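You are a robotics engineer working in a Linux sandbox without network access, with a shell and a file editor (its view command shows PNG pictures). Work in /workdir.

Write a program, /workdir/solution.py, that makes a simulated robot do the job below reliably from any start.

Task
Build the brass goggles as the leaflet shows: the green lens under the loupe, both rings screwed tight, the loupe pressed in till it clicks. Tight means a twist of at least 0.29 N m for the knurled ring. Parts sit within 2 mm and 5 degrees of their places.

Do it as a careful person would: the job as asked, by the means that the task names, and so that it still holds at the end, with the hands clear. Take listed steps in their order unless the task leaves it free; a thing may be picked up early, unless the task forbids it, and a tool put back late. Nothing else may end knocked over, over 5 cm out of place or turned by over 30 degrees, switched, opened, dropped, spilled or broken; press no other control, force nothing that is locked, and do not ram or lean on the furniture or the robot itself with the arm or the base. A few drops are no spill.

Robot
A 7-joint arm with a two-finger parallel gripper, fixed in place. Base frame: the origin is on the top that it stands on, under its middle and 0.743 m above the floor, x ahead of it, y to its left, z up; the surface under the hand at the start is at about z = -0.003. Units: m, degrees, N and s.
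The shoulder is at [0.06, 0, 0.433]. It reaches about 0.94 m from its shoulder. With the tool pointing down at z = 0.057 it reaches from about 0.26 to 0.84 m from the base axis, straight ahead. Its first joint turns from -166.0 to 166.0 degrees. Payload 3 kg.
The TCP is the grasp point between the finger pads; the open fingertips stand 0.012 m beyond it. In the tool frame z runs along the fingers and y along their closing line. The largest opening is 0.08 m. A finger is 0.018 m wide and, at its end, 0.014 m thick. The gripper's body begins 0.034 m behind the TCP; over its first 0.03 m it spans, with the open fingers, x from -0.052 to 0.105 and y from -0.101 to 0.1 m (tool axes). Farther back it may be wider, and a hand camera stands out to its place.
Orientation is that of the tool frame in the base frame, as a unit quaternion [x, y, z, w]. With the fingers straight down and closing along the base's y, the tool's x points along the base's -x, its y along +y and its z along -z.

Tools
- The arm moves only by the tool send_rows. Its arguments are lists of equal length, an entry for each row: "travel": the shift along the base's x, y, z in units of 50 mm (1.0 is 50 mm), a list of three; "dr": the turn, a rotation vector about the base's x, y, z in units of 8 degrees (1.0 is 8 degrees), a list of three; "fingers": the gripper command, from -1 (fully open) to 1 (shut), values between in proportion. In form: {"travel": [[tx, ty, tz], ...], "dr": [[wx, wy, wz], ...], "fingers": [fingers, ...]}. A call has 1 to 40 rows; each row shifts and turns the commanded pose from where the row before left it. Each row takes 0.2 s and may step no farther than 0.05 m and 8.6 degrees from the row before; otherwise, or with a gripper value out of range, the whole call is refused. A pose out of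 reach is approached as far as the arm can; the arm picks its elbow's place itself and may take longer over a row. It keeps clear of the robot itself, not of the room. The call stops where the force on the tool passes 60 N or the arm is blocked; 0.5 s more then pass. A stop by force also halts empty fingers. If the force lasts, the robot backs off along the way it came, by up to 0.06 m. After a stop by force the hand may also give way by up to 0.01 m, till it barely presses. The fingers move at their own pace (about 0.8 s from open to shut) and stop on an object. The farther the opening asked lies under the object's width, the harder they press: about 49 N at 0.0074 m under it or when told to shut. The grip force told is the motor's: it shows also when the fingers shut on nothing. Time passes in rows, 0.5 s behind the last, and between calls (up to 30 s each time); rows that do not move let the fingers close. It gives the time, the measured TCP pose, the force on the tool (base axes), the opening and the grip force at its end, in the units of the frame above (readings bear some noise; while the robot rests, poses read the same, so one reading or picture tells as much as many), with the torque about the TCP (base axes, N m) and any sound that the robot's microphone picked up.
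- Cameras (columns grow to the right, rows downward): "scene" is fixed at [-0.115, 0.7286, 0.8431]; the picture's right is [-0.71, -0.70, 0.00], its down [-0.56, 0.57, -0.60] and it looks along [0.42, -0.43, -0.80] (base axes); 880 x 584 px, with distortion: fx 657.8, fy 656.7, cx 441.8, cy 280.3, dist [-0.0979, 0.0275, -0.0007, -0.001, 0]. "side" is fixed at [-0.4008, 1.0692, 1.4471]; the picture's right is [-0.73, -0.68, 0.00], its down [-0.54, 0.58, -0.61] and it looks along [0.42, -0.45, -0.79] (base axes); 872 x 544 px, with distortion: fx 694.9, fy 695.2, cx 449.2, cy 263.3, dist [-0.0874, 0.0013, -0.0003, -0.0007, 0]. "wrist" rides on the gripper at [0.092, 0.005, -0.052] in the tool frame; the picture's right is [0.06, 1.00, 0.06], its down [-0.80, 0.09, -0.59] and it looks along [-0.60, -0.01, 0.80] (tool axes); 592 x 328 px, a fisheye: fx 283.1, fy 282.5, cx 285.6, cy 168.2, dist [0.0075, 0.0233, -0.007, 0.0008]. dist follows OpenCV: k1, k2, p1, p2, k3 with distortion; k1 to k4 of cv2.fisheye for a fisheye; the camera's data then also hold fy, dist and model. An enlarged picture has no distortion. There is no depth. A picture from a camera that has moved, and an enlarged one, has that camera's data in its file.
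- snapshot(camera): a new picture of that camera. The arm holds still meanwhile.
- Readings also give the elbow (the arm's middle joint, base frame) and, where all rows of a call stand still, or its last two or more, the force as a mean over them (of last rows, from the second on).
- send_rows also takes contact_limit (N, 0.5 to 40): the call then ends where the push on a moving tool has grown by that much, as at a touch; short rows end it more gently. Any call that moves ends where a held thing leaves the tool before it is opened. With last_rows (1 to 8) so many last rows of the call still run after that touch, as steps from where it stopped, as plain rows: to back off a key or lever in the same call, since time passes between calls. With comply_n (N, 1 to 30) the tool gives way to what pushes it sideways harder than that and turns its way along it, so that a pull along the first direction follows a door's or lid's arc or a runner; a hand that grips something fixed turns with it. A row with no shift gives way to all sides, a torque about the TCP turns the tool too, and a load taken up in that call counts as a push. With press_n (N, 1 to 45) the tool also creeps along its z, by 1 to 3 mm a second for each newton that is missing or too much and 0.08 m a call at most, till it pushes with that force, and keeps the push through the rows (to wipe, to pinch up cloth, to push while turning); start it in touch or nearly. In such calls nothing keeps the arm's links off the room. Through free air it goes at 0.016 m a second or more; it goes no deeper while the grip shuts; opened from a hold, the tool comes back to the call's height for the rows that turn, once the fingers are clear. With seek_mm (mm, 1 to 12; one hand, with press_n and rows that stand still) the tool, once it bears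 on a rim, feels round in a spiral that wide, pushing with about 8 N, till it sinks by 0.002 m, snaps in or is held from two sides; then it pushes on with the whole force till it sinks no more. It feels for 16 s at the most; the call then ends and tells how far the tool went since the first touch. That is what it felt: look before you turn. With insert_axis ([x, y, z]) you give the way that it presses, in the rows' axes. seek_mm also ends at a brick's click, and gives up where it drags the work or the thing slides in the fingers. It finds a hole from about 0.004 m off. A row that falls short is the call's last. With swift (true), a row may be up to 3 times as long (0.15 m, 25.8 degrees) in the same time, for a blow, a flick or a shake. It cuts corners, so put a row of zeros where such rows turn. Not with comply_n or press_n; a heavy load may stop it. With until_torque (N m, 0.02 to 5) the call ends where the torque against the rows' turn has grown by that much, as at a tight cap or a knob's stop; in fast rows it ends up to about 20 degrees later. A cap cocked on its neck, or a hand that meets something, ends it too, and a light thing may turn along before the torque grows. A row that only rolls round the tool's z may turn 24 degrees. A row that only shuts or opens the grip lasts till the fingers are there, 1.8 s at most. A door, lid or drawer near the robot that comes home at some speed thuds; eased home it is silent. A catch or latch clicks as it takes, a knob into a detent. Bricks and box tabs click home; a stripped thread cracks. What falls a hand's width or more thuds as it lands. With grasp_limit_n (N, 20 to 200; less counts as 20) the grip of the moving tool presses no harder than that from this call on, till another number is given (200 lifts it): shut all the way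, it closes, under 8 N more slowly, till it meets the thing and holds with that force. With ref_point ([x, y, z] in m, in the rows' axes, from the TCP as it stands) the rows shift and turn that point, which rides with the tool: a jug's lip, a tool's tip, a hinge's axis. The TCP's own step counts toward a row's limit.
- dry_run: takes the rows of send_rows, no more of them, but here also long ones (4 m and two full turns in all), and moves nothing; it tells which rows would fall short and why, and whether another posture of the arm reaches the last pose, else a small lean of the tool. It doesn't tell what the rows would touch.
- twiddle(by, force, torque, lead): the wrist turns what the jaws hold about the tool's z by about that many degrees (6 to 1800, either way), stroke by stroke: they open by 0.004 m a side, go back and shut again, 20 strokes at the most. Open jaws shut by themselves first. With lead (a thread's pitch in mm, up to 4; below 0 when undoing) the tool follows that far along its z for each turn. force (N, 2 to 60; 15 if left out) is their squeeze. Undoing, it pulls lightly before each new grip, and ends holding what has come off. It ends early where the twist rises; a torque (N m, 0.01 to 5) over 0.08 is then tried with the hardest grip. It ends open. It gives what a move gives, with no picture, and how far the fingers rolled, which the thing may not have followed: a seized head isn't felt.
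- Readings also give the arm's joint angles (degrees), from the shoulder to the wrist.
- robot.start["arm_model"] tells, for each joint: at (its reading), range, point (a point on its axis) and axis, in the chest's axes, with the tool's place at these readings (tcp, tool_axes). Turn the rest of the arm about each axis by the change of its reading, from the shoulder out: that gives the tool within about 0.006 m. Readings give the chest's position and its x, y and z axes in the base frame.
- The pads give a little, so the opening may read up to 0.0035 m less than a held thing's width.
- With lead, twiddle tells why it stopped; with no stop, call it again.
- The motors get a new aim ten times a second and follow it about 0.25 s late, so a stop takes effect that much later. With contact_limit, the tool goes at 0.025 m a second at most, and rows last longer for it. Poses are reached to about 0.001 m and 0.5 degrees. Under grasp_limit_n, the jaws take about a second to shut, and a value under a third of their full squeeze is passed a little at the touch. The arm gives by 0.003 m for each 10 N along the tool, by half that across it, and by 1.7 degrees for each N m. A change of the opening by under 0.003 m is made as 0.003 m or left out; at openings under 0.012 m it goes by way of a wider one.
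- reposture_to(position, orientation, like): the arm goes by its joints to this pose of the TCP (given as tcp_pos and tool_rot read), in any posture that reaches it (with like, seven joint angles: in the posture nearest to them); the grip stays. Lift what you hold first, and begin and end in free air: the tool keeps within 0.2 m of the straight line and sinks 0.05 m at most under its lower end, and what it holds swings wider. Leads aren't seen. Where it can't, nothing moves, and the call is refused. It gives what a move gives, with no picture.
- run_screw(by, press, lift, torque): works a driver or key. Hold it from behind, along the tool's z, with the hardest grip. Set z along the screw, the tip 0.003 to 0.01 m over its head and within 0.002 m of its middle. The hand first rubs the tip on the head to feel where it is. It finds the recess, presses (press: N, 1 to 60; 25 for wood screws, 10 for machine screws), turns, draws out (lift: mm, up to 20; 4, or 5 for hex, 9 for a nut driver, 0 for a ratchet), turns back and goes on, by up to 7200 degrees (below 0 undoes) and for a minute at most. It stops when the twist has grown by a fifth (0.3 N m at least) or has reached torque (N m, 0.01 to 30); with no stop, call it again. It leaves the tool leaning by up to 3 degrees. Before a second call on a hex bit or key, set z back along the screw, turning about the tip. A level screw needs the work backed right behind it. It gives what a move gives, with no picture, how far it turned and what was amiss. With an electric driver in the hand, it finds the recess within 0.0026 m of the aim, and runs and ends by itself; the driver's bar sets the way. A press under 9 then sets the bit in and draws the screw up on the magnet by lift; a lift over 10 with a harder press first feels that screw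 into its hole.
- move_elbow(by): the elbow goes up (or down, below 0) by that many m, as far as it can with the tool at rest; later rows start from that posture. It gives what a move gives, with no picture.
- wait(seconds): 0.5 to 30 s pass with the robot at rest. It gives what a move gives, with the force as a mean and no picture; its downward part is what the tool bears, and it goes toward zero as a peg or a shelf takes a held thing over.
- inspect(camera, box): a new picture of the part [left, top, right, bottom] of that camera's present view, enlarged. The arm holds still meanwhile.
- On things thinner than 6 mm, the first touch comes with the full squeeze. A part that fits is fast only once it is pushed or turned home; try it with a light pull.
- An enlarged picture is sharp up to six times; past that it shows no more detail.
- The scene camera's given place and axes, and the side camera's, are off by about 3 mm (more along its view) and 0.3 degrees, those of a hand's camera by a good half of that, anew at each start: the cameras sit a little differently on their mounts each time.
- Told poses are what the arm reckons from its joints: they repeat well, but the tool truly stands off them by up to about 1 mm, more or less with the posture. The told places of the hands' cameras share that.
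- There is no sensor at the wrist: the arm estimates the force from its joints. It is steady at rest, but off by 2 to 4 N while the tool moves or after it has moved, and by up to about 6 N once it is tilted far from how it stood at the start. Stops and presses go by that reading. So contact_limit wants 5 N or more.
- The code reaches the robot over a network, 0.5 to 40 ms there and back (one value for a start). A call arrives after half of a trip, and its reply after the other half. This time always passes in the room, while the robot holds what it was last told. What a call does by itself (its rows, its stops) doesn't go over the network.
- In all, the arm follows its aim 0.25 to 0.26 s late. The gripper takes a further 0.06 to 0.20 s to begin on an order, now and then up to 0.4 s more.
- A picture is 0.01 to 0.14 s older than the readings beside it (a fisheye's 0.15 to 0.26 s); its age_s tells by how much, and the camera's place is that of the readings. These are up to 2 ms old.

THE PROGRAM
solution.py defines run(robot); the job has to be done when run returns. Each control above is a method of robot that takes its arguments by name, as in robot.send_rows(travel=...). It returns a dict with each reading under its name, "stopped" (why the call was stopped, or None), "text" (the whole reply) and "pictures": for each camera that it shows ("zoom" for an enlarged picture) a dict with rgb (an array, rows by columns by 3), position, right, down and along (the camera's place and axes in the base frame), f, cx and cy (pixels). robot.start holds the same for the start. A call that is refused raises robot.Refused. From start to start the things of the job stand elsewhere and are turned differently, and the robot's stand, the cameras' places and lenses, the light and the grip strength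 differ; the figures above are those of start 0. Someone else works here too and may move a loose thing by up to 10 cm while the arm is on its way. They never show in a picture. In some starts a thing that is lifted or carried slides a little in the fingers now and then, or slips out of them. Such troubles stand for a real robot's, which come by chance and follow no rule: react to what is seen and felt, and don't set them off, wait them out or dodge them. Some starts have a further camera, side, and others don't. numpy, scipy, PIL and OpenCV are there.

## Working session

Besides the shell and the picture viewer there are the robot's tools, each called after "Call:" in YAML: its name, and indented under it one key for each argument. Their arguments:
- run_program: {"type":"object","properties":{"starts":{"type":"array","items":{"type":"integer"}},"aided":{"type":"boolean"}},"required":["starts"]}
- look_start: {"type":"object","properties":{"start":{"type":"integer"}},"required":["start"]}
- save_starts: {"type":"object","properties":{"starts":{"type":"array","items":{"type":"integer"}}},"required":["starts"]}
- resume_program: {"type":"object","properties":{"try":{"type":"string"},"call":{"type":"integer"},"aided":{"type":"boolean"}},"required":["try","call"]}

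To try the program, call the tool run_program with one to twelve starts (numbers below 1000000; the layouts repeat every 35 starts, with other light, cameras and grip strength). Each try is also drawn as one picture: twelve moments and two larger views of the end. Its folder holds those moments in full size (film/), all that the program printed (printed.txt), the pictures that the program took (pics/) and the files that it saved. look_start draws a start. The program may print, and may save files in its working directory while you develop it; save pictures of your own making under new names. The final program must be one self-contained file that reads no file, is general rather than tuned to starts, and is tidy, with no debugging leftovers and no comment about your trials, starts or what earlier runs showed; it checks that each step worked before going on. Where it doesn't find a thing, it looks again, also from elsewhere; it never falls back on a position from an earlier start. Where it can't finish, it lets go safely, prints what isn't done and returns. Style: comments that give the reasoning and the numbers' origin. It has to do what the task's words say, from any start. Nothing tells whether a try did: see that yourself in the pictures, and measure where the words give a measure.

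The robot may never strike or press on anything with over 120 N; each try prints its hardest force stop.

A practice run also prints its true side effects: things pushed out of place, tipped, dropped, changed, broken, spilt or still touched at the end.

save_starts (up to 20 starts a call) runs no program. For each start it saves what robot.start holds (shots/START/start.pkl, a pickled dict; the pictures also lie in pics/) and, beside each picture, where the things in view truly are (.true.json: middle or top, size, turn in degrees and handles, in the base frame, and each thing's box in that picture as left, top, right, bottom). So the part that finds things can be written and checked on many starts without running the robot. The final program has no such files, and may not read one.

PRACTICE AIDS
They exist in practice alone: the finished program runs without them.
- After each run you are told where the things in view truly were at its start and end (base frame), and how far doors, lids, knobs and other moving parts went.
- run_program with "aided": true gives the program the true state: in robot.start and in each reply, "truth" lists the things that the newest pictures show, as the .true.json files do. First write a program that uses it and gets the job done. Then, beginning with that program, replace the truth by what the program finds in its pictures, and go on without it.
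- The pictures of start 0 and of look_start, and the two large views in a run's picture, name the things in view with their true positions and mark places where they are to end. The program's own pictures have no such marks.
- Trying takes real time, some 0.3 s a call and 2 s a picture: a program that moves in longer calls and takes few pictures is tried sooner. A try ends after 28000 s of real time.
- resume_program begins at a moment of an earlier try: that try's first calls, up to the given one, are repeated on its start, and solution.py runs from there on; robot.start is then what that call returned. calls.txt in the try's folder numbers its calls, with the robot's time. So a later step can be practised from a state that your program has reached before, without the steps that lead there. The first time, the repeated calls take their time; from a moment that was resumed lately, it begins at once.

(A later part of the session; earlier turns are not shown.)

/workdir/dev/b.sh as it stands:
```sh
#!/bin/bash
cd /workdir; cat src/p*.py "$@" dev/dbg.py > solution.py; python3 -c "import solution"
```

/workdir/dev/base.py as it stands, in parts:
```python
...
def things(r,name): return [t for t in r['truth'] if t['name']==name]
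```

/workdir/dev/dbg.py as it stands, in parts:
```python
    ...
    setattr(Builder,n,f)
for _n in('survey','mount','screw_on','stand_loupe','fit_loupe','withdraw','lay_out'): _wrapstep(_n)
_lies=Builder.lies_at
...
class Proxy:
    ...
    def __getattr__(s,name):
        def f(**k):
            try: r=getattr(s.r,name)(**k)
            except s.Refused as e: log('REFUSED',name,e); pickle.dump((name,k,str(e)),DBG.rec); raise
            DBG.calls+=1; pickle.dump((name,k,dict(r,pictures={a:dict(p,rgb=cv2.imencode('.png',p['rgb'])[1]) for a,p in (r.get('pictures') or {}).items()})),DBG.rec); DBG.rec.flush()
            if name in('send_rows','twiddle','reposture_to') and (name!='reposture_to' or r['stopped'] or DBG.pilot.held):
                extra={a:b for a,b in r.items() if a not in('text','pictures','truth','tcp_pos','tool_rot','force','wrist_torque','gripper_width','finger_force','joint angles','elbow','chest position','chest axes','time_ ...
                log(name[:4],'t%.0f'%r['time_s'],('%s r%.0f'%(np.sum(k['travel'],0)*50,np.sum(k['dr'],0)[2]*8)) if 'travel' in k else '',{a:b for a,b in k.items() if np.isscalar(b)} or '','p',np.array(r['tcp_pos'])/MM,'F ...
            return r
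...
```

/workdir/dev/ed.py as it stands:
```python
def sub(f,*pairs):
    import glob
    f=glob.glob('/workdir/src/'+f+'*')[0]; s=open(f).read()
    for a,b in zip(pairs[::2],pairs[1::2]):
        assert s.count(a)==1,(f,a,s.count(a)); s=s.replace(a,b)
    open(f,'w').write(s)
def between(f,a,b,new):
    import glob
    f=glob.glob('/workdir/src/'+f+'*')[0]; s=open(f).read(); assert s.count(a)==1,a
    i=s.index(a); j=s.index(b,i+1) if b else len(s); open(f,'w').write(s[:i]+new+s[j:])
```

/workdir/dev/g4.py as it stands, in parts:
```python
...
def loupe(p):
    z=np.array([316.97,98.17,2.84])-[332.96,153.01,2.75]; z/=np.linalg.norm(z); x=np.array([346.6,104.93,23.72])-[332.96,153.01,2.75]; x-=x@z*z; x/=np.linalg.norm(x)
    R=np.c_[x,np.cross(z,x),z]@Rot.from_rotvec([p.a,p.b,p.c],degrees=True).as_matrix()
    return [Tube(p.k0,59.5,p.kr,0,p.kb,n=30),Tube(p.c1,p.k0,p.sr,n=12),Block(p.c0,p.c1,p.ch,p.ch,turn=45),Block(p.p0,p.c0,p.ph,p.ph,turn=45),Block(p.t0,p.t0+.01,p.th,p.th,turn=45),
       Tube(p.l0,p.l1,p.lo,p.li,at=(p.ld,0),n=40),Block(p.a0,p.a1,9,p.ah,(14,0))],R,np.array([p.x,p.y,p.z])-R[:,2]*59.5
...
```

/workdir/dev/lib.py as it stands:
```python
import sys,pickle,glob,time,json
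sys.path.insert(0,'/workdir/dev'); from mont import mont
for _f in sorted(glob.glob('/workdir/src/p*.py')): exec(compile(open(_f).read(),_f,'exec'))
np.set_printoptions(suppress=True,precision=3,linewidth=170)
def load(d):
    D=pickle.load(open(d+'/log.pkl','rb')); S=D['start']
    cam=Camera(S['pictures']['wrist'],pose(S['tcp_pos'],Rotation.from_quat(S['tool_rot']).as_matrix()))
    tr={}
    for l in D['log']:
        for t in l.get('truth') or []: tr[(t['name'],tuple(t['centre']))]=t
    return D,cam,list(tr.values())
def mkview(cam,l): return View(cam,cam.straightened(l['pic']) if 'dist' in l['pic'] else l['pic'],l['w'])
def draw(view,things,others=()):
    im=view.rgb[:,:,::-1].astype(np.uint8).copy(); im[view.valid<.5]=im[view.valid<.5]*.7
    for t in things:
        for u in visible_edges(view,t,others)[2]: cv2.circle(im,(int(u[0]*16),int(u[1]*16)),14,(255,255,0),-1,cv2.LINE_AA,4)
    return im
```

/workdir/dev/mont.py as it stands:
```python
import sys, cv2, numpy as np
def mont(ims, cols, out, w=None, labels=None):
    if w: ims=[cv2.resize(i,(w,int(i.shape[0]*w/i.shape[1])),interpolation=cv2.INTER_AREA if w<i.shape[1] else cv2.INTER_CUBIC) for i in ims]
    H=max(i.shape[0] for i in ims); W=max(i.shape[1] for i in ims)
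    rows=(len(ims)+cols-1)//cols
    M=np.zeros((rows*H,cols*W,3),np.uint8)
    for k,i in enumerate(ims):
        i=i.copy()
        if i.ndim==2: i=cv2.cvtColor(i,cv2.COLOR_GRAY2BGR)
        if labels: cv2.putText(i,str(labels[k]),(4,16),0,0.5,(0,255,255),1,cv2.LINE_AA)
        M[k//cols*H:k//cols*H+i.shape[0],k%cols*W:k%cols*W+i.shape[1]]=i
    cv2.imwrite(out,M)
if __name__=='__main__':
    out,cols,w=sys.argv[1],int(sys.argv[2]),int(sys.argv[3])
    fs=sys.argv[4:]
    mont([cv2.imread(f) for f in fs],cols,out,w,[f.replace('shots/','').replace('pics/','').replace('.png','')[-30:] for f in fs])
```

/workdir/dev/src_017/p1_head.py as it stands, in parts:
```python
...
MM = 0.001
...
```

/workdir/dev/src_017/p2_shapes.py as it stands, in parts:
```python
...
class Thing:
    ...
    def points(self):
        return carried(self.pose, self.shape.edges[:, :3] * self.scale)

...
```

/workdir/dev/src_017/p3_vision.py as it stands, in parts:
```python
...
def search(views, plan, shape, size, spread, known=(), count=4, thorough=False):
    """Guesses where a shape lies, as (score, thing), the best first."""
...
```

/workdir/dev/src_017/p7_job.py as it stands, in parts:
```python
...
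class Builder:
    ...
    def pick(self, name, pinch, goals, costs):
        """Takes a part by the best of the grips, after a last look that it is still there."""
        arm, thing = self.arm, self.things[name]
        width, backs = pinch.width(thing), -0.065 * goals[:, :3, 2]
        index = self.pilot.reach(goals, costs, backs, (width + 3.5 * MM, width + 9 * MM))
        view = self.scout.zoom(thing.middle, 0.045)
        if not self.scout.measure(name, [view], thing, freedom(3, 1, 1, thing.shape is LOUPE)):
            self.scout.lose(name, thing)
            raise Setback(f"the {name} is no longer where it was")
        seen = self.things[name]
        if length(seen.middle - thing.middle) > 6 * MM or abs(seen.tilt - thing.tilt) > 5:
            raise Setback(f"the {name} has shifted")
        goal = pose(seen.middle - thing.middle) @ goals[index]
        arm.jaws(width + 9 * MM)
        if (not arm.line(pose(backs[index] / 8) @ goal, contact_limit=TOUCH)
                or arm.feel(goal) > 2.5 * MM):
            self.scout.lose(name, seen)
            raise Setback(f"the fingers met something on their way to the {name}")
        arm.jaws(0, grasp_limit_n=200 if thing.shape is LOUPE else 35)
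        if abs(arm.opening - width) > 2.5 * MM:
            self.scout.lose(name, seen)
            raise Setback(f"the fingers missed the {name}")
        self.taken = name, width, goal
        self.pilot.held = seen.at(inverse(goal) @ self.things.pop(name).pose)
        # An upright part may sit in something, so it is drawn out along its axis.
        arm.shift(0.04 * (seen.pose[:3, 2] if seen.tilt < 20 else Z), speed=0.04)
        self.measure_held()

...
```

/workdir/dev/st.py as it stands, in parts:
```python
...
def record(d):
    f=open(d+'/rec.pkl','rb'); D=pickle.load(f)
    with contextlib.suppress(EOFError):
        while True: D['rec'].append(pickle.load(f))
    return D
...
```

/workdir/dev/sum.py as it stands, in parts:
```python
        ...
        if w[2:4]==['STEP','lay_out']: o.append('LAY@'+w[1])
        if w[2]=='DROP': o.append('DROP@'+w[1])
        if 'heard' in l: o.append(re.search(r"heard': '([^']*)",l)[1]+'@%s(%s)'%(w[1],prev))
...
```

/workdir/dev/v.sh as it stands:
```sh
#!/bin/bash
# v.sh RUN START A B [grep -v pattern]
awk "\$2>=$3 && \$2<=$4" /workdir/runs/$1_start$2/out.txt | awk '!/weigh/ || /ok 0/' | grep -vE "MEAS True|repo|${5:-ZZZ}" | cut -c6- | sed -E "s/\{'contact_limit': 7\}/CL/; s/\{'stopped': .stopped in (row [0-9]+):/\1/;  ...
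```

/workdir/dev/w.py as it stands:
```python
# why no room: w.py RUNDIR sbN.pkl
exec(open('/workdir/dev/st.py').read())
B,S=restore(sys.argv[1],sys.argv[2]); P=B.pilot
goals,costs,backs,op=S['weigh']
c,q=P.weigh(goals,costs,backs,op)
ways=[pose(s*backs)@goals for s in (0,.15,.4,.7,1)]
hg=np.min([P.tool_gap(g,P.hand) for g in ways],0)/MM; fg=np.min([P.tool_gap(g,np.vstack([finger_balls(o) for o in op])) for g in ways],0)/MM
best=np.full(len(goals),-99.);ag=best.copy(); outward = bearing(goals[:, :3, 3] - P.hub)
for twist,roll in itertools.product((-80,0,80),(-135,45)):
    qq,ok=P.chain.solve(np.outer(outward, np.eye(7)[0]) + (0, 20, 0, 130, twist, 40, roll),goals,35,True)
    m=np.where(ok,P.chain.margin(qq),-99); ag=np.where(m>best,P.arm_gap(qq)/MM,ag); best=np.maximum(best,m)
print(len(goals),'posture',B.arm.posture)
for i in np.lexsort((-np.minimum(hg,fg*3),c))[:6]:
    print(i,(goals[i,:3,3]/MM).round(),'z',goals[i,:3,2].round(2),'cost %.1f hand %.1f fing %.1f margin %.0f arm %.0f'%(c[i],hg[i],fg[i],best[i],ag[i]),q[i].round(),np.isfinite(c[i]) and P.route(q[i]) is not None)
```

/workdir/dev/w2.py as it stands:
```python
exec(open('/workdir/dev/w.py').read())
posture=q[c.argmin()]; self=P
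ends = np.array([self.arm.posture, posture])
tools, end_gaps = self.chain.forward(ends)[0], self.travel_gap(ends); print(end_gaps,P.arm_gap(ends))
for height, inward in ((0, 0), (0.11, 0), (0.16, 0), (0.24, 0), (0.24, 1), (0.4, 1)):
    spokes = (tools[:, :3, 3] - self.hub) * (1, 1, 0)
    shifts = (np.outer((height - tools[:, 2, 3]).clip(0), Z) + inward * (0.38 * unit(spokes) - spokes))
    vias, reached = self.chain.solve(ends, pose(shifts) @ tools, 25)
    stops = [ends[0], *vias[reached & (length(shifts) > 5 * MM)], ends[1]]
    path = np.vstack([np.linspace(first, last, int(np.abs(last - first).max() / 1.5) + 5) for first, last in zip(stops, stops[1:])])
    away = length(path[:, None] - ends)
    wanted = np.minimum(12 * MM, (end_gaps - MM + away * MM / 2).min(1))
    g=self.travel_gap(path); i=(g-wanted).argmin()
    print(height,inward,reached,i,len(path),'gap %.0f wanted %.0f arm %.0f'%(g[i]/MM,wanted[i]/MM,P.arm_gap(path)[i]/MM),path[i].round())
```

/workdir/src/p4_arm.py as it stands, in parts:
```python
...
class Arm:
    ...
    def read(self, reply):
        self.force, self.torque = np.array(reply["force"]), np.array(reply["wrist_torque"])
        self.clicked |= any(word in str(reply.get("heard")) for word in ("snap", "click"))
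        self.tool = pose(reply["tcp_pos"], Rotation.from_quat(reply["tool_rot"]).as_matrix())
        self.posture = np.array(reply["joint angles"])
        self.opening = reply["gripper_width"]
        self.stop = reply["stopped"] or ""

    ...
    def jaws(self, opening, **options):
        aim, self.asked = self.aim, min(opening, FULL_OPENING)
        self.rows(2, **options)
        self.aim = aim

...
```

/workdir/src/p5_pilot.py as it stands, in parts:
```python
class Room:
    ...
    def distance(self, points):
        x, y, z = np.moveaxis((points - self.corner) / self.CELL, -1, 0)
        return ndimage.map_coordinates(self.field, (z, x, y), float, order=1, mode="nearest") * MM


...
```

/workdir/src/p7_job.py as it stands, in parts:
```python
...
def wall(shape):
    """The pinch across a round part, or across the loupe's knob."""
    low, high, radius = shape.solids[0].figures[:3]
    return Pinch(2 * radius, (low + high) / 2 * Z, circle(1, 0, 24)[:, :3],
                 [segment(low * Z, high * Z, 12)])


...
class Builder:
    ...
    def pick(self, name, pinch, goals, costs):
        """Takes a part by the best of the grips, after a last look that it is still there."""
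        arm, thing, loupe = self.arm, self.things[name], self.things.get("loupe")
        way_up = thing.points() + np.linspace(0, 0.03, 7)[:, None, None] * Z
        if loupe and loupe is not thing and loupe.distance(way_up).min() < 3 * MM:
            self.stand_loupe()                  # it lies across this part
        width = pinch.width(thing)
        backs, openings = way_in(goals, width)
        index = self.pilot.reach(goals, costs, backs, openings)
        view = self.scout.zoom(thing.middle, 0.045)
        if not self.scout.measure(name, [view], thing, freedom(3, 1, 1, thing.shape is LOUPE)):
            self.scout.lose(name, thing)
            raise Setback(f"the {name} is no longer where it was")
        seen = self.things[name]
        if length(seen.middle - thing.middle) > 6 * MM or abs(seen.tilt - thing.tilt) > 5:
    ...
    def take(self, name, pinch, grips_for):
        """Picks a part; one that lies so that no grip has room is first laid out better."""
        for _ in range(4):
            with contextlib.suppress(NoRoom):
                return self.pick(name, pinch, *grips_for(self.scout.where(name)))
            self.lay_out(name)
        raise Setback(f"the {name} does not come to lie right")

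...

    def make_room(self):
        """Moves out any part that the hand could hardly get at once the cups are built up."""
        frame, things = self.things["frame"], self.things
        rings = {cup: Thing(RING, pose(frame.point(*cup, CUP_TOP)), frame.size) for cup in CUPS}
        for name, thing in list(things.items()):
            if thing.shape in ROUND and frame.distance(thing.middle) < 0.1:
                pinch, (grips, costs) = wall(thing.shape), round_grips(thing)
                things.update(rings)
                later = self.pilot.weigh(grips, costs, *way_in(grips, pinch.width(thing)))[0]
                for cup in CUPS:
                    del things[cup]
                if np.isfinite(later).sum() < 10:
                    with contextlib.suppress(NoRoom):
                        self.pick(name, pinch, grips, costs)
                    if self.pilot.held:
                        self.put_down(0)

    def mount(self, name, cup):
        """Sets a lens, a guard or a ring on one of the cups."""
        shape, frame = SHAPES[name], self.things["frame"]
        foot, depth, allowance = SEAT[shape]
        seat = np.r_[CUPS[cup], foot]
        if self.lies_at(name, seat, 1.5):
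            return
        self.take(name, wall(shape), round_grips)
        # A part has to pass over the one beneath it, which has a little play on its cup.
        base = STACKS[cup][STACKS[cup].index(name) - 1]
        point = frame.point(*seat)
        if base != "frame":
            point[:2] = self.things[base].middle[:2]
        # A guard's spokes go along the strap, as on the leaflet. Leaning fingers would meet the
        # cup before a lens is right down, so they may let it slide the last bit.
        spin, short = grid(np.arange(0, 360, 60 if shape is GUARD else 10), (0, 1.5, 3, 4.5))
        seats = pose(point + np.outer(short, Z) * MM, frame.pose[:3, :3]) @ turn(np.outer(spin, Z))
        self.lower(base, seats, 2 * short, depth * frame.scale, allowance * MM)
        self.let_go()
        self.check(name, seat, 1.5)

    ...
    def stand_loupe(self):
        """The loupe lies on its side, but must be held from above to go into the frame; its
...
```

```bash
cd /workdir && python3 - <<'E'
exec(open('/workdir/dev/ed.py').read())
sub('p7','''        arm, thing, loupe = self.arm, self.things[name], self.things.get("loupe")
        way_up = thing.points() + np.linspace(0, 0.03, 7)[:, None, None] * Z
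        if loupe and loupe is not thing and loupe.distance(way_up).min() < 3 * MM:
            self.stand_loupe()                  # it lies across this part
''','''        arm, thing = self.arm, self.things[name]
''','''    def make_room(self):''','''    def uncover(self, name):
        """Takes the loupe away to its stand if it lies across a part."""
        way_up = self.things[name].points() + np.linspace(0, 0.03, 7)[:, None, None] * Z
        if "loupe" in self.things and self.things["loupe"].distance(way_up).min() < 3 * MM:
            self.stand_loupe()

    def make_room(self):''','''                    with contextlib.suppress(NoRoom):
                        self.pick(name, pinch, grips, costs)
''','''                    self.uncover(name)
                    with contextlib.suppress(NoRoom):
                        self.pick(name, pinch, grips, costs)
''','''        self.take(name, wall(shape), round_grips)''','''        self.uncover(name)
        self.take(name, wall(shape), round_grips)''')
s=open('/workdir/dev/dbg.py').read()
s=s.replace("'withdraw','lay_out')","'withdraw','lay_out','make_room','put_down')").replace("""str(extra).replace('the force""","""('heard\\': \\''+extra.pop('heard')+"'" if 'heard' in extra else ''),str(extra).replace('the force""")
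open('/workdir/dev/dbg.py','w').write(s)
s=open('/workdir/dev/sum.py').read()
s=s.replace("        if w[2]=='DROP'","        if 'seek_mm' in l: o.append('SEEK@'+w[1])\n        if w[2]=='REFUSED': o.append('REF@'+w[1])\n        if w[2:4]==['STEP','put_down']: o.append('PUT@'+w[1])\n        if w[2]=='DROP'")
open('/workdir/dev/sum.py','w').write(s)
E
dev/b.sh; grep -n "heard" dev/dbg.py | cut -c380-700
```

```text
 ''),str(extra).replace('the force on the tool changed by as much as was asked','TOUCH').split('; the commanded')[0][:150] if extra else '')
```

```bash
cd /workdir; dev/b.sh; grep -c "def uncover\|def wiggle\|def make_room" solution.py
```

```text
3
```

Call:
run_program:
  starts: [140,141,142,147,151,152,153,154,155,261]

```text
start 140: the program ran to its end; ended at 957 s after 557 calls; force stops 0; side effects: none; picture: runs/022_start140/film.png
truly, at the start (base frame, m): red lens middle [0.151, 0.378, 0.005], turned -117.0 degrees; lens guard middle [0.151, 0.482, 0.003], turned -40.0 degrees; green lens middle [0.285, 0.625, 0.005], turned -166.0 degrees; lens guard middle [0.255, 0.128, 0.003], turned 128.0 degrees; knurled ring middle [0.371, 0.475, 0.007], turned 155.0 degrees; knurled ring middle [0.362, 0.376, 0.007], turned 155.0 degrees; clip-on loupe middle [0.342, 0.126, 0.016], turned 171.0 degrees; goggle frame middle [0.282, 0.386, 0.023], turned -86.0 degrees
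truly, at the end (base frame, m): red lens middle [0.277, 0.425, 0.036], turned -133.0 degrees; lens guard middle [0.282, 0.347, 0.042], turned -86.0 degrees; green lens middle [0.282, 0.347, 0.036], turned 167.0 degrees; lens guard middle [0.277, 0.425, 0.042], turned -139.0 degrees; knurled ring middle [0.277, 0.425, 0.041], turned -176.0 degrees; knurled ring middle [0.281, 0.347, 0.041], turned 141.0 degrees; clip-on loupe middle [0.292, 0.338, 0.045], turned -87.0 degrees; goggle frame middle [0.282, 0.386, 0.023], turned -86.0 degrees; leaflet middle [0.52, 0.476, 0.139], turned -85.0 degrees
The goggles are built.

start 141: the program ran to its end; ended at 912 s after 483 calls; force stops 0; side effects: none; picture: runs/022_start141/film.png
truly, at the start (base frame, m): red lens middle [0.27, 0.215, 0.001], turned 99.0 degrees; lens guard middle [0.414, 0.376, -0.002], turned 99.0 degrees; green lens middle [0.422, 0.479, 0.001], turned 56.0 degrees; lens guard middle [0.4, 0.29, -0.002], turned -46.0 degrees; knurled ring middle [0.223, 0.744, 0.003], turned 64.0 degrees; knurled ring middle [0.356, 0.029, 0.003], turned -94.0 degrees; clip-on loupe middle [0.395, 0.104, 0.012], turned -3.0 degrees; leaflet middle [0.605, 0.391, 0.131], turned -97.0 degrees; goggle frame middle [0.306, 0.429, 0.019], turned -94.0 degrees; gold filament spool middle [0.555, -0.098, 0.023], turned -113.0 degrees
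truly, at the end (base frame, m): red lens middle [0.307, 0.469, 0.032], turned -162.0 degrees; lens guard middle [0.307, 0.469, 0.038], turned 146.0 degrees; green lens middle [0.301, 0.39, 0.032], turned 53.0 degrees; lens guard middle [0.301, 0.39, 0.038], turned -35.0 degrees; knurled ring middle [0.307, 0.469, 0.037], turned 42.0 degrees; knurled ring middle [0.301, 0.39, 0.037], turned 26.0 degrees; clip-on loupe middle [0.31, 0.38, 0.04], turned -96.0 degrees; goggle frame middle [0.307, 0.429, 0.019], turned -94.0 degrees; leaflet middle [0.605, 0.391, 0.131], turned -97.0 degrees
The goggles are built.

start 142: the program ran to its end; ended at 1078 s after 638 calls; force stops 0; side effects: none; picture: runs/022_start142/film.png
truly, at the start (base frame, m): red lens middle [0.0, -0.204, 0.001], turned 128.0 degrees; lens guard middle [0.187, -0.559, -0.001], turned -58.0 degrees; green lens middle [0.102, -0.789, 0.001], turned -59.0 degrees; lens guard middle [0.175, -0.369, -0.001], turned 122.0 degrees; knurled ring middle [0.287, -0.679, 0.003], turned 63.0 degrees; knurled ring middle [-0.164, -0.521, 0.003], turned 163.0 degrees; clip-on loupe middle [0.13, -0.449, 0.004], turned 47.0 degrees; goggle frame middle [0.088, -0.581, 0.018], turned 132.0 degrees
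truly, at the end (base frame, m): red lens middle [0.116, -0.608, 0.031], turned -117.0 degrees; lens guard middle [0.116, -0.608, 0.037], turned 162.0 degrees; green lens middle [0.066, -0.551, 0.031], turned -143.0 degrees; lens guard middle [0.066, -0.551, 0.037], turned 15.0 degrees; knurled ring middle [0.066, -0.551, 0.036], turned -55.0 degrees; knurled ring middle [0.116, -0.608, 0.036], turned 34.0 degrees; clip-on loupe middle [0.053, -0.55, 0.039], turned 131.0 degrees; goggle frame middle [0.089, -0.581, 0.018], turned 131.0 degrees; leaflet middle [-0.076, -0.84, 0.117], turned 138.0 degrees
The goggles are built.

start 147: the program ran to its end; ended at 801 s after 432 calls; force stops 0; side effects: none; picture: runs/022_start147/film.png
truly, at the start (base frame, m): red lens middle [0.152, 0.327, 0.002], turned -177.0 degrees; lens guard middle [0.117, 0.503, -0.001], turned 5.0 degrees; green lens middle [0.332, 0.677, 0.002], turned -78.0 degrees; lens guard middle [0.192, 0.444, -0.001], turned 6.0 degrees; knurled ring middle [0.403, 0.525, 0.003], turned -84.0 degrees; knurled ring middle [0.416, 0.461, 0.003], turned -90.0 degrees; clip-on loupe middle [0.381, 0.198, 0.012], turned -16.0 degrees; goggle frame middle [0.284, 0.524, 0.018], turned -87.0 degrees
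truly, at the end (base frame, m): red lens middle [0.28, 0.559, 0.03], turned 126.0 degrees; lens guard middle [0.281, 0.559, 0.035], turned -24.0 degrees; green lens middle [0.283, 0.488, 0.03], turned -73.0 degrees; lens guard middle [0.283, 0.488, 0.035], turned -149.0 degrees; knurled ring middle [0.28, 0.559, 0.034], turned -34.0 degrees; knurled ring middle [0.283, 0.488, 0.034], turned -31.0 degrees; clip-on loupe middle [0.292, 0.479, 0.037], turned -87.0 degrees; goggle frame middle [0.284, 0.523, 0.018], turned -88.0 degrees; leaflet middle [0.57, 0.596, 0.125], turned -88.0 degrees
The goggles are built.

start 151: the program ran to its end; ended at 1033 s after 571 calls; force stops 0; side effects: none; picture: runs/022_start151/film.png
truly, at the start (base frame, m): red lens middle [0.113, 0.406, 0.0], turned -12.0 degrees; lens guard middle [0.378, 0.561, -0.002], turned -143.0 degrees; green lens middle [0.292, 0.708, 0.0], turned -170.0 degrees; lens guard middle [0.236, 0.32, -0.002], turned -102.0 degrees; knurled ring middle [0.232, 0.761, 0.002], turned -122.0 degrees; knurled ring middle [0.408, 0.32, 0.002], turned 107.0 degrees; clip-on loupe middle [0.188, 0.442, 0.003], turned -140.0 degrees
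truly, at the end (base frame, m): red lens middle [0.279, 0.539, 0.032], turned -17.0 degrees; lens guard middle [0.279, 0.539, 0.038], turned -150.0 degrees; green lens middle [0.282, 0.458, 0.032], turned 169.0 degrees; lens guard middle [0.282, 0.458, 0.038], turned -27.0 degrees; knurled ring middle [0.278, 0.539, 0.037], turned -158.0 degrees; knurled ring middle [0.281, 0.458, 0.037], turned 103.0 degrees; clip-on loupe middle [0.292, 0.449, 0.041], turned -88.0 degrees; goggle frame middle [0.283, 0.499, 0.019], turned -88.0 degrees; leaflet middle [0.576, 0.512, 0.115], turned -85.0 degrees
The goggles are built.

start 152: the program ran to its end; ended at 881 s after 519 calls; force stops 0; side effects: none; picture: runs/022_start152/film.png
truly, at the start (base frame, m): red lens middle [0.338, -0.033, 0.007], turned -167.0 degrees; lens guard middle [0.244, -0.016, 0.005], turned -56.0 degrees; green lens middle [0.634, 0.33, 0.007], turned 105.0 degrees; lens guard middle [0.463, 0.03, 0.005], turned -9.0 degrees; knurled ring middle [0.349, 0.247, 0.008], turned 174.0 degrees; knurled ring middle [0.248, 0.116, 0.008], turned 62.0 degrees; clip-on loupe middle [0.311, -0.045, 0.009], turned -169.0 degrees; leaflet middle [0.62, -0.056, 0.134], turned -132.0 degrees; goggle frame middle [0.377, 0.114, 0.023], turned -129.0 degrees
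truly, at the end (base frame, m): red lens middle [0.397, 0.143, 0.035], turned -141.0 degrees; lens guard middle [0.397, 0.142, 0.04], turned 50.0 degrees; green lens middle [0.352, 0.087, 0.035], turned 160.0 degrees; lens guard middle [0.352, 0.087, 0.04], turned -8.0 degrees; knurled ring middle [0.352, 0.087, 0.039], turned -92.0 degrees; knurled ring middle [0.397, 0.143, 0.039], turned -101.0 degrees; clip-on loupe middle [0.354, 0.075, 0.043], turned -131.0 degrees; goggle frame middle [0.377, 0.113, 0.023], turned -129.0 degrees; leaflet middle [0.62, -0.056, 0.134], turned -132.0 degrees
The goggles are built.

start 153: the program ran to its end; ended at 934 s after 494 calls; force stops 0; side effects: none; picture: runs/022_start153/film.png
truly, at the start (base frame, m): red lens middle [0.398, 0.539, 0.005], turned 161.0 degrees; lens guard middle [0.278, 0.725, 0.003], turned -25.0 degrees; green lens middle [0.412, 0.329, 0.005], turned -9.0 degrees; lens guard middle [0.218, 0.424, 0.003], turned 110.0 degrees; knurled ring middle [0.351, 0.213, 0.007], turned -60.0 degrees; knurled ring middle [0.364, 0.645, 0.007], turned 137.0 degrees; clip-on loupe middle [0.223, 0.314, 0.008], turned -128.0 degrees; goggle frame middle [0.357, 0.397, 0.021], turned -94.0 degrees
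truly, at the end (base frame, m): red lens middle [0.358, 0.432, 0.033], turned 152.0 degrees; lens guard middle [0.358, 0.433, 0.038], turned -35.0 degrees; green lens middle [0.351, 0.362, 0.033], turned -3.0 degrees; lens guard middle [0.352, 0.362, 0.038], turned 87.0 degrees; knurled ring middle [0.352, 0.362, 0.037], turned -40.0 degrees; knurled ring middle [0.357, 0.432, 0.037], turned 119.0 degrees; clip-on loupe middle [0.36, 0.353, 0.041], turned -95.0 degrees; goggle frame middle [0.357, 0.397, 0.021], turned -95.0 degrees; leaflet middle [0.645, 0.437, 0.141], turned -92.0 degrees
The goggles are built.

start 154: the program ran to its end; ended at 890 s after 487 calls; force stops 0; side effects: none; picture: runs/022_start154/film.png
truly, at the start (base frame, m): red lens middle [0.126, -0.557, 0.001], turned 154.0 degrees; lens guard middle [0.339, -0.572, -0.002], turned 76.0 degrees; green lens middle [0.323, -0.679, 0.001], turned -23.0 degrees; lens guard middle [-0.039, -0.205, -0.002], turned 133.0 degrees; knurled ring middle [0.255, -0.4, 0.003], turned -129.0 degrees; knurled ring middle [-0.01, -0.339, 0.003], turned -146.0 degrees; clip-on loupe middle [0.102, -0.505, 0.004], turned 64.0 degrees; gold filament spool middle [-0.393, -0.382, 0.024], turned 151.0 degrees; rivet box middle [-0.244, -0.172, 0.02], turned -131.0 degrees; leaflet middle [-0.033, -0.688, 0.132], turned 143.0 degrees; goggle frame middle [0.173, -0.466, 0.018], turned 142.0 degrees
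truly, at the end (base frame, m): red lens middle [0.205, -0.489, 0.032], turned 164.0 degrees; lens guard middle [0.145, -0.44, 0.037], turned 21.0 degrees; green lens middle [0.145, -0.44, 0.032], turned -57.0 degrees; lens guard middle [0.205, -0.489, 0.037], turned -96.0 degrees; knurled ring middle [0.145, -0.44, 0.036], turned 71.0 degrees; knurled ring middle [0.206, -0.489, 0.036], turned 107.0 degrees; clip-on loupe middle [0.131, -0.442, 0.04], turned 141.0 degrees; goggle frame middle [0.173, -0.467, 0.018], turned 141.0 degrees; leaflet middle [-0.033, -0.688, 0.132], turned 143.0 degrees
The goggles are built.

start 155: the program ran to its end; ended at 1032 s after 567 calls; force stops 0; side effects: none; picture: runs/022_start155/film.png
truly, at the start (base frame, m): red lens middle [0.187, 0.517, 0.001], turned -103.0 degrees; lens guard middle [0.385, 0.698, -0.002], turned 50.0 degrees; green lens middle [0.165, 0.763, 0.001], turned -142.0 degrees; lens guard middle [0.388, 0.532, -0.002], turned -69.0 degrees; knurled ring middle [0.406, 0.415, 0.002], turned -74.0 degrees; knurled ring middle [0.376, 0.321, 0.002], turned 172.0 degrees; clip-on loupe middle [0.461, 0.479, 0.004], turned -80.0 degrees; goggle frame middle [0.317, 0.521, 0.019], turned -92.0 degrees
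truly, at the end (base frame, m): red lens middle [0.317, 0.561, 0.033], turned -119.0 degrees; lens guard middle [0.312, 0.479, 0.039], turned 26.0 degrees; green lens middle [0.313, 0.479, 0.033], turned -157.0 degrees; lens guard middle [0.316, 0.561, 0.039], turned -25.0 degrees; knurled ring middle [0.317, 0.561, 0.038], turned 97.0 degrees; knurled ring middle [0.312, 0.479, 0.038], turned -50.0 degrees; clip-on loupe middle [0.322, 0.469, 0.042], turned -94.0 degrees; goggle frame middle [0.317, 0.52, 0.019], turned -93.0 degrees; leaflet middle [0.621, 0.451, 0.125], turned -90.0 degrees
The goggles are built.

start 261: the program ran to its end; ended at 1029 s after 583 calls; force stops 0; side effects: none; picture: runs/022_start261/film.png
truly, at the start (base frame, m): red lens middle [0.267, -0.323, 0.008], turned -163.0 degrees; lens guard middle [0.186, -0.102, 0.006], turned 66.0 degrees; green lens middle [0.157, -0.196, 0.008], turned -50.0 degrees; lens guard middle [0.374, -0.123, 0.006], turned -30.0 degrees; knurled ring middle [0.297, 0.138, 0.01], turned -48.0 degrees; knurled ring middle [0.373, -0.483, 0.01], turned -82.0 degrees; clip-on loupe middle [0.17, -0.446, 0.011], turned -105.0 degrees; leaflet middle [0.554, -0.053, 0.125], turned -87.0 degrees; goggle frame middle [0.282, -0.091, 0.027], turned -93.0 degrees
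truly, at the end (base frame, m): red lens middle [0.282, -0.051, 0.041], turned -49.0 degrees; lens guard middle [0.277, -0.132, 0.046], turned -152.0 degrees; green lens middle [0.277, -0.132, 0.041], turned -35.0 degrees; lens guard middle [0.281, -0.051, 0.046], turned 84.0 degrees; knurled ring middle [0.276, -0.132, 0.045], turned 9.0 degrees; knurled ring middle [0.281, -0.05, 0.045], turned 152.0 degrees; clip-on loupe middle [0.285, -0.143, 0.049], turned -93.0 degrees; goggle frame middle [0.282, -0.091, 0.027], turned -94.0 degrees; leaflet middle [0.554, -0.053, 0.125], turned -87.0 degrees
The goggles are built.
```

```bash
cd /workdir; python3 dev/sum.py 022; ls runs/022_start140 | grep -v -E "^f[0-9]|^s[tb][0-9]|plan"; python3 dev/mont.py my/m.jpg 1 1300 runs/022_start140/film.png
```

```text
022_start140 OK 1946s miss3 low [0.71, 0.76] [@122 green lens has shifted] T0.98 T0.34 T0.22 T0.28 T0.18 T0.90 [@445 noroom] LAY@445 PUT@457 REF@492 snap@539(17.4) @546 loupe [1.3 0.5 0.6] tilt0.5 rss280 cpu322
022_start141 OK 1957s miss1 low [0.65, 0.74] [@162 met second guard] @212 second guard [-0.3 -0.4 -1.6] tilt0.1 T0.81 T1.08 [@366 noroom] LAY@366 PUT@376 snap@475(19.3) rss268 cpu360
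022_start142 OK 2022s miss1 low [0.62, 0.72] [@103 green lens has shifted] thud@177(-2.1) [@177 part slipped out of the fingers] [@198 noroom] LAY@198 PUT@211 T0.20 T0.01 T0.61 T0.07 T0.09 T0.16 ... snap@621(29.9) @628 loupe [0.1 2.1 0.6] tilt1.0 rss283 cpu345
022_start147 OK 1395s miss1 low [0.55, 0.62] [@110 green lens has shifted] [@167 first guard has shifted] [@199 second guard has shifted] T0.88 T0.91 SEEK@387 snap@424(14.5) rss271 cpu272
022_start151 OK 1985s miss1 low [0.73, 0.75] T0.78 T0.90 [@331 noroom] LAY@331 PUT@341 snap@563(25.7) rss267 cpu340
022_start152 OK 1725s miss0 low [0.62, 0.74] [@132 noroom] LAY@132 PUT@142 @305 first ring [-0.7 0.4 -1.6] tilt0.7 T0.23 T0.12 T0.93 T0.87 snap@510(8.0) rss270 cpu279
022_start153 OK 1777s miss1 low [0.58, 0.72] T0.61 @273 second ring [-0.7 -1. -1.5] tilt0.8 T0.64 [@344 part slipped out of the fingers] [@371 noroom] LAY@371 PUT@381 snap@486(27.9) rss255 cpu328
022_start154 OK 1850s miss0 low [0.6, 0.74] [@102 green lens has shifted] T1.15 T0.80 [@357 noroom] LAY@357 PUT@367 snap@479(34.8) rss286 cpu307
022_start155 OK 2032s miss1 low [0.76, 0.79] T0.03 T0.52 T0.72 [@287 part slipped out of the fingers] T0.04 T0.97 [@399 noroom] LAY@399 PUT@409 REF@443 [@476 part slipped out of the fingers] REF@512 snap@557(7.9) rss271 cpu400
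022_start261 OK 1914s miss2 low [0.73, 0.75] PUT@121 [@210 part slipped out of the fingers] @293 second guard [ 1.5 -0.6 -0.8] tilt0.3 T0.75 @432 second ring [ 0.7 -0.6 -1.5] tilt1.0 T0.68 [@481 noroom] LAY@481 PUT@491 REF@492 snap@574(23.8) rss303 cpu338
calls.txt
film
film.png
out.txt
pics
printed.txt
rec.pkl
room.pkl
room.png
solution.py
```

View /workdir/my/m.jpg

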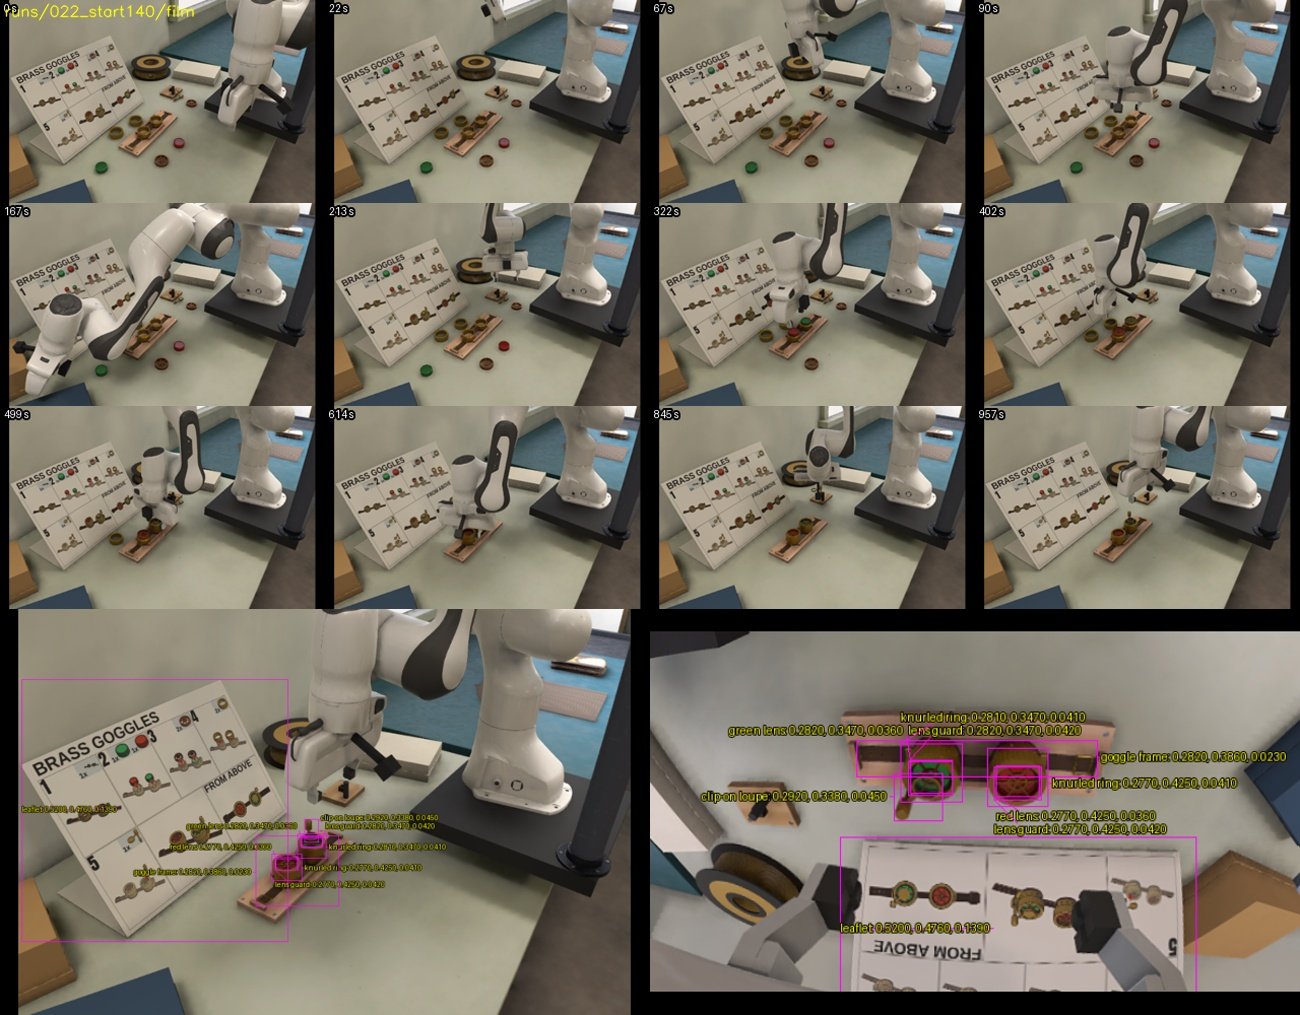

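```bash
cd /workdir && cat > dev/tw.py <<'E'
import sys,re
for d in sys.argv[1:]:
    o=''; on=False
    for l in open(d+'/out.txt'):
        w=l.split()
        if 'STEP screw_on' in l: on=True; o+='\n'+d[-3:]+' @%s:'%w[1]
        if 'STEP fit_loupe' in l: on=False
        if not on: continue
        m=re.search(r'\] r(-?\d+) .*Tz (\S+) w(\S+)/(\d+)',l)
        if m:
            r,tz,wd,f=int(m[1]),float(m[2]),m[3],int(m[4])
            if 'until_torque' in l: o+=' %d°%d%s'%(-r,tz*100,'!' if 'stopped' in l else '')
            elif "_n': 200" in l: o+=' [%dN %d|'%(f,tz*100)
            elif r==-2 and f>10: o+=' %d'%(tz*100)
        if 'TWIST' in l: o+=' =%s]'%w[3]
        if ' AT ' in l and 'ring' in l: o+=' z'+re.search(r'(\S+) *\]',l)[1]
    print(o)
E
python3 dev/tw.py runs/022_start{140,142,152,155} | tr -s '\n'
```

```text
140 @228: z-0.2 170°-10 170°-21 170°-21 170°-12 170°-15 170°-12 170°-28! [46N -37| 1 35 48 45 78 =0.98] z-0.4
140 @301: z-1. 170°-30 170°-14 170°-17 170°-19 170°-14! [46N -31| -24 -35 -17 -14 3 1 -10 -27 -28 -16 -5 -16 -28 -17 -14 =0.34] [46N -6| -19 0 -16 -13 -5 -12 -13 -17 -28 -4 -35 -13 -19 -35 -20 =0.22] [46N -43| -11 -8 -6 -21 -24 -1 -17 -23 -35 -15 -19 -23 -12 -25 -31 =0.28] [46N -18| -20 5 -22 -19 -12 -6 -19 -17 -10 -25 -20 -34 -10 -23 -11 =0.18] 170°-13 170°-56! [45N -19| 28 39 38 74 =0.90] z-0.9
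142 @288: z-1. 170°-4 170°16 170°0 170°22 [57N 3| 11 9 -2 -4 23 10 25 27 13 23 16 12 16 8 5 =0.20] 170°-8! [57N 0| -10 -15 8 8 20 16 -3 9 0 4 6 13 21 -2 2 =0.01] 170°-3 170°-10 170°-13! [57N 12| 33 25 40 65 86 =0.61] z-0.5
142 @399: z-0.7 170°12 170°5! [57N 3| 14 13 24 16 15 16 21 24 19 24 8 27 -3 3 15 =0.07] 170°8! [57N 8| 20 15 2 8 9 6 15 6 10 15 11 19 9 2 22 =0.09] 170°21 [57N 8| 15 15 19 12 1 2 10 12 9 18 13 7 -3 4 17 =0.16] 170°10 170°14 170°-12 170°-1! [57N 7| 48 56 77 =0.74] z-1.8 z-0.7
152 @280: z-1.6 z-1.2 170°1! [34N -17| -8 -15 -10 -6 0 -15 -18 -14 -21 -22 -17 -16 -10 -20 -14 =0.23] [34N -21| -7 -10 -4 -8 -16 -11 -16 -15 -17 -12 -22 -22 -25 -14 -7 =0.12] 170°-20 170°-6 170°-15 170°-5 170°-28! [34N -31| 6 38 43 56 49 59 47 85 =0.93] z-0.3
152 @396: z-1.4 170°-5 170°-28 170°-10 170°-23 170°-19 170°-12! [34N -19| 6 8 10 37 32 44 46 40 44 61 64 61 53 54 40 =0.87] z-0.9
155 @184: z0.4 170°2 170°8 170°5 170°12 170°31 [34N -1| 8 8 13 14 13 9 10 4 10 5 5 9 4 14 16 =0.03] 170°17 170°16 170°-14! [33N 19| 68 74 =0.52] [34N 15| 70 77 =0.72] z0.1
155 @279:
155 @291: z0.1 170°10 170°21 [34N 2| 6 7 3 8 11 11 14 11 16 17 12 15 19 12 18 =0.04] 170°1 170°11 170°15 170°8 170°18 170°-16! [33N 9| 70 103 =0.97] z-0.4
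```

```bash
cd /workdir && python3 - <<'E'
exec(open('/workdir/dev/st.py').read())
for s in (140,142,152,155):
    R=[r for r in record(f'runs/022_start{s}')['rec'] if not isinstance(r[2],str) and 'wrist_torque' in r[2] and r[0] not in('inspect','snapshot')]
    d=[b[2]['wrist_torque'][2]-a[2]['wrist_torque'][2] for a,b in zip(R,R[1:]) if b[0]=='wait']
    e=[b[2]['wrist_torque'][2]-a[2]['wrist_torque'][2] for a,b in zip(R,R[1:]) if b[0]==a[0]=='wait']
    f=[b[2]['force'][2]-a[2]['force'][2] for a,b in zip(R,R[1:]) if b[0]==a[0]=='wait']
    print(s,len(d),np.std(d)/2**.5,len(e),np.std(e)/2**.5,np.std(f)/2**.5)
print([r for r in R if r[0]=='wait'][5][2]['text'][:700])
E
dev/v.sh 022 141 156 176 jaws | cut -c1-130; echo; dev/v.sh 022 151 341 560 "jaws|\] r-?[0-9]+ " | cut -c1-120 | awk '!/FIT/ || $3>0.55' | head -40
```

```text
140 88 0.01609770497219715 11 0.004545454545454546 0.05604012729971798
142 103 0.025056821090389956 13 0.012545774177153916 0.037684457581279675
152 87 0.015581391450878659 11 0.002032789070454353 0.06232413273091856
155 100 0.010124228365658293 11 0.004635472285084349 0.02727272727272729
time_s: 19.2
tcp_pos: [0.2738, 0.3623, 0.4499]
tool_rot: [-0.493, 0.866, -0.044, -0.076]
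force: [0.6, -1.5, -1.1]
mean force: [0.6, -1.54, -1.13]
wrist_torque: [0.06, 0.01, 0.19]
gripper_width: 0.0801
finger_force: 0.0
joint angles: [55.2, -16.7, 3.9, 132.1, 1.0, 74.7, -0.8]
elbow: [0.0479, -0.007, 0.7589]
chest position: [-0.0, 0.0003, 0.433]
chest axes: [[1.0, 0.0, 0.0], [0.0, 1.0, 0.0], [0.0, 0.0, 1.0]]
157 FIT#29 0.92 goggle frame [303.5 428.8 -6.8] tilt0.0 yaw-94.1 d [-0. -0.4 -0.1] r [0. 0. 0.1]
157 FIT#30 0.93 lens guard [300.7 389.1 32.2] tilt0.2 yaw25.8 d [-0. -0.4 -0.3] r [ 0.2 0.1 -0. ]
157 FIT#31 0.77 lens guard [300.6 389.1 43.4] tilt179.0 yaw25.8 d [-0.2 -0. -0.3] r [ 0. 0.9 -0. ]
157 AT first guard True [ 0.1 0. -0.5] tilt0.2
157 STEP mount second guard 1
160 FIT#32 0.90 lens guard [413.8 375.5 -7.2] tilt0.2 yaw0.6 d [ 0.2 -0.2 -0.7] r [-0.1 -0.2 -0. ]
160 FIT#33 0.67 lens guard [413.6 375.4 4.3] tilt179.3 yaw0.6 d [-0.1 -0.1 -0. ] r [-0.1 -0.6 0. ]
161 jaws p [413.8 375.8 72.3] F [-1.2, -0.2, 0.7] w56.2/0 
162 [ 0.2 -0.2 -57.5] r-0 CL p [413.4 375.4 16.5] F [-0.3, -1.1, 2.0] w56.2/0 row 5 TOUCH
162 SETBACK the fingers met something on their way to the second guard
164 jaws p [413.5 375.7 16.2] F [-1.3, -2.0, 0.9] w56.2/0 
165 [ 0. 0. 50.] r0 p [413.8 375.6 66.6] F [-2.3, 0.5, -0.4] w56.2/0 
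166 jaws p [413.7 375.6 66.4] F [-2.2, 0.6, -0.5] w79.9/0 
166 STEP mount second guard 1
175 SEARCH lens guard 0.88[447 328 -1] 0.42[553 213 18] 0.35[424 345 14] 0.25[598 403 16]

341 FIT#64 0.63 loupe [154. 452.3 40.5] tilt92.2 yaw42.3 d [ 2.8 0.3 -0.5] r [2.4 0.2 2.4]
341 STEP put_down 90
346 FIT#65 0.71 loupe [ 80.4 366.5 17.8] tilt86.0 yaw150.5 d [-0.1 -0.8 -0.3] r [ 4.7 -0.1 -0.7]
351 FIT#66 0.72 loupe [ 80.9 366.6 21.8] tilt91.2 yaw149.7 d [-0. -0.2 -0.3] r [-0.7 0.9 -0.2]
369 FIT#67 0.82 loupe [ 81.3 364.7 -0.6] tilt90.1 yaw147.9 d [ 2. -2.7 -1.8] r [ 0.1 0.1 -2. ]
369 weigh 14 ok 0
369 weigh 14 ok 0
375 FIT#68 0.79 loupe [ 81.5 365.1 0.4] tilt90.2 yaw147.8 d [0.2 0.5 0.9] r [ 0.4 1. -0. ]
382 FIT#69 0.80 loupe [ 82. 365.7 36.9] tilt90.1 yaw148.2 d [ 0.5 0.8 -3.2] r [-1.6 -2.7 0.4]
382 SETBACK the hand finds no room there
388 STEP fit_loupe
397 SEARCH loupe 0.53[101 398 -1] 0.28[102 415 0] 0.22[105 393 0] 0.20[-121 240 -4]
407 FIT#70 0.73 loupe [ 81.3 365.1 -0.6] tilt89.8 yaw147.9 d [ 0.5 -0.8 0.6] r [ 2.3 -0.4 -0.7]
407 ROOM 11119
407 STEP stand_loupe
407 weigh 14 ok 0
407 weigh 14 ok 0
413 FIT#71 0.83 loupe [ 81.5 365.9 0. ] tilt89.9 yaw148.1 d [0.2 0.9 0.5] r [0.1 0.3 0.2]
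420 FIT#72 0.81 loupe [ 81.8 365.6 37.2] tilt90.5 yaw148.1 d [ 0.2 0.2 -3.4] r [-1.1 -0.5 0.2]
420 SETBACK the hand finds no room there
426 STEP fit_loupe
435 SEARCH loupe 0.55[100 397 -1] 0.30[103 416 -3] 0.24[105 395 -4] 0.19[ 76 407 2]
445 FIT#73 0.77 loupe [ 81.1 365.3 -1.2] tilt89.8 yaw148.1 d [0.7 0.3 0.7] r [1.1 2.3 0.6]
445 ROOM 11119
445 STEP stand_loupe
445 weigh 14 ok 0
445 weigh 14 ok 0
451 FIT#74 0.81 loupe [ 81.6 365.6 -3. ] tilt90.1 yaw148.4 d [ 0.3 0.4 -1.9] r [0.9 1.9 0.4]
458 FIT#75 0.82 loupe [ 81.6 365.2 37.5] tilt90.0 yaw148.6 d [ 0.1 -0.1 0.4] r [-1. -1.7 0.2]
458 SETBACK the hand finds no room there
464 STEP fit_loupe
475 SEARCH loupe 0.54[100 397 0] 0.26[106 394 -3] 0.26[101 415 -4] 0.23[ 91 421 0]
486 FIT#76 0.76 loupe [ 80.3 365. -1.2] tilt89.8 yaw148.4 d [ 0.1 0.2 -0.4] r [1.7 1.8 0.3]
486 ROOM 11119
486 STEP stand_loupe
486 weigh 14 ok 0
486 weigh 14 ok 0
490 FIT#77 0.84 loupe [ 81.3 365.4 -3.1] tilt89.3 yaw148.7 d [ 0.9 0.5 -1.5] r [-0.2 -1.3 0.2]
497 FIT#78 0.82 loupe [ 81.5 365.2 38.4] tilt90.5 yaw148.3 d [ 0.1 -0. 0.5] r [-1. 0.5 0.1]
503 FIT#79 0.89 loupe stand [376.3 212.3 -8.2] tilt0.1 yaw-87.7 d [-0.2 0.3 -0.6] r [-0. -0. -0.1]
```

```bash
cd /workdir
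awk '$2>=382 && $2<=383' runs/022_start151/out.txt | cut -c1-130 | head; python3 dev/w2.py runs/022_start151 sb382.pkl | cut -c1-160
```

```text
1297 382 FIT#69 0.80 loupe [ 82.  365.7  36.9] tilt90.1 yaw148.2 d [ 0.5  0.8 -3.2] r [-1.6 -2.7  0.4] s1.064
1297 382 weigh 4 ok 1 best 2.0 tilt 46 q [125  70 -52 141  41  28  92] 0.4s
1301 382 SETBACK the hand finds no room there
4 posture [ 75.   45.8   4.7 115.5  13.4  61.   10.4]
1 [385. 234.  56.] z [ 0.44 -0.57 -0.69] cost 2.0 hand 21.9 fing 6.5 margin 25 arm 51 [126.  71. -53. 141.  41.  29.  92.] False
2 [355. 220.  56.] z [ 0.57  0.44 -0.69] cost inf hand 21.9 fing 6.6 margin -99 arm -99 [0. 0. 0. 0. 0. 0. 0.] False
0 [398. 204.  56.] z [-0.57 -0.44 -0.69] cost inf hand -6.8 fing 8.2 margin 38 arm 76 [0. 0. 0. 0. 0. 0. 0.] False
3 [368. 190.  56.] z [-0.44  0.57 -0.69] cost inf hand -10.5 fing 23.2 margin 36 arm 76 [0. 0. 0. 0. 0. 0. 0.] False
[0.017 0.021] [0.076 0.04 ]
0 0 [ True  True] 28 59 gap -87 wanted 12 arm 76 [100.  58. -23. 128.  27.  45.  50.]
0.11 0 [ True  True] 39 74 gap -57 wanted 12 arm 76 [102.  53. -26. 131.  27.  48.  52.]
0.16 0 [ True  True] 43 83 gap -22 wanted 12 arm 76 [104.  48. -30. 134.  25.  52.  52.]
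0.24 0 [ True  True] 81 103 gap -31 wanted 12 arm -31 [142.  62. -78. 150.  29.  41.  87.]
0.24 1 [ True  True] 84 107 gap -50 wanted 12 arm -50 [146.  61. -79. 154.  30.  41.  88.]
0.4 1 [ True  True] 106 155 gap -64 wanted 12 arm -64 [151.  58. -97. 148.  16.  62.  74.]
```

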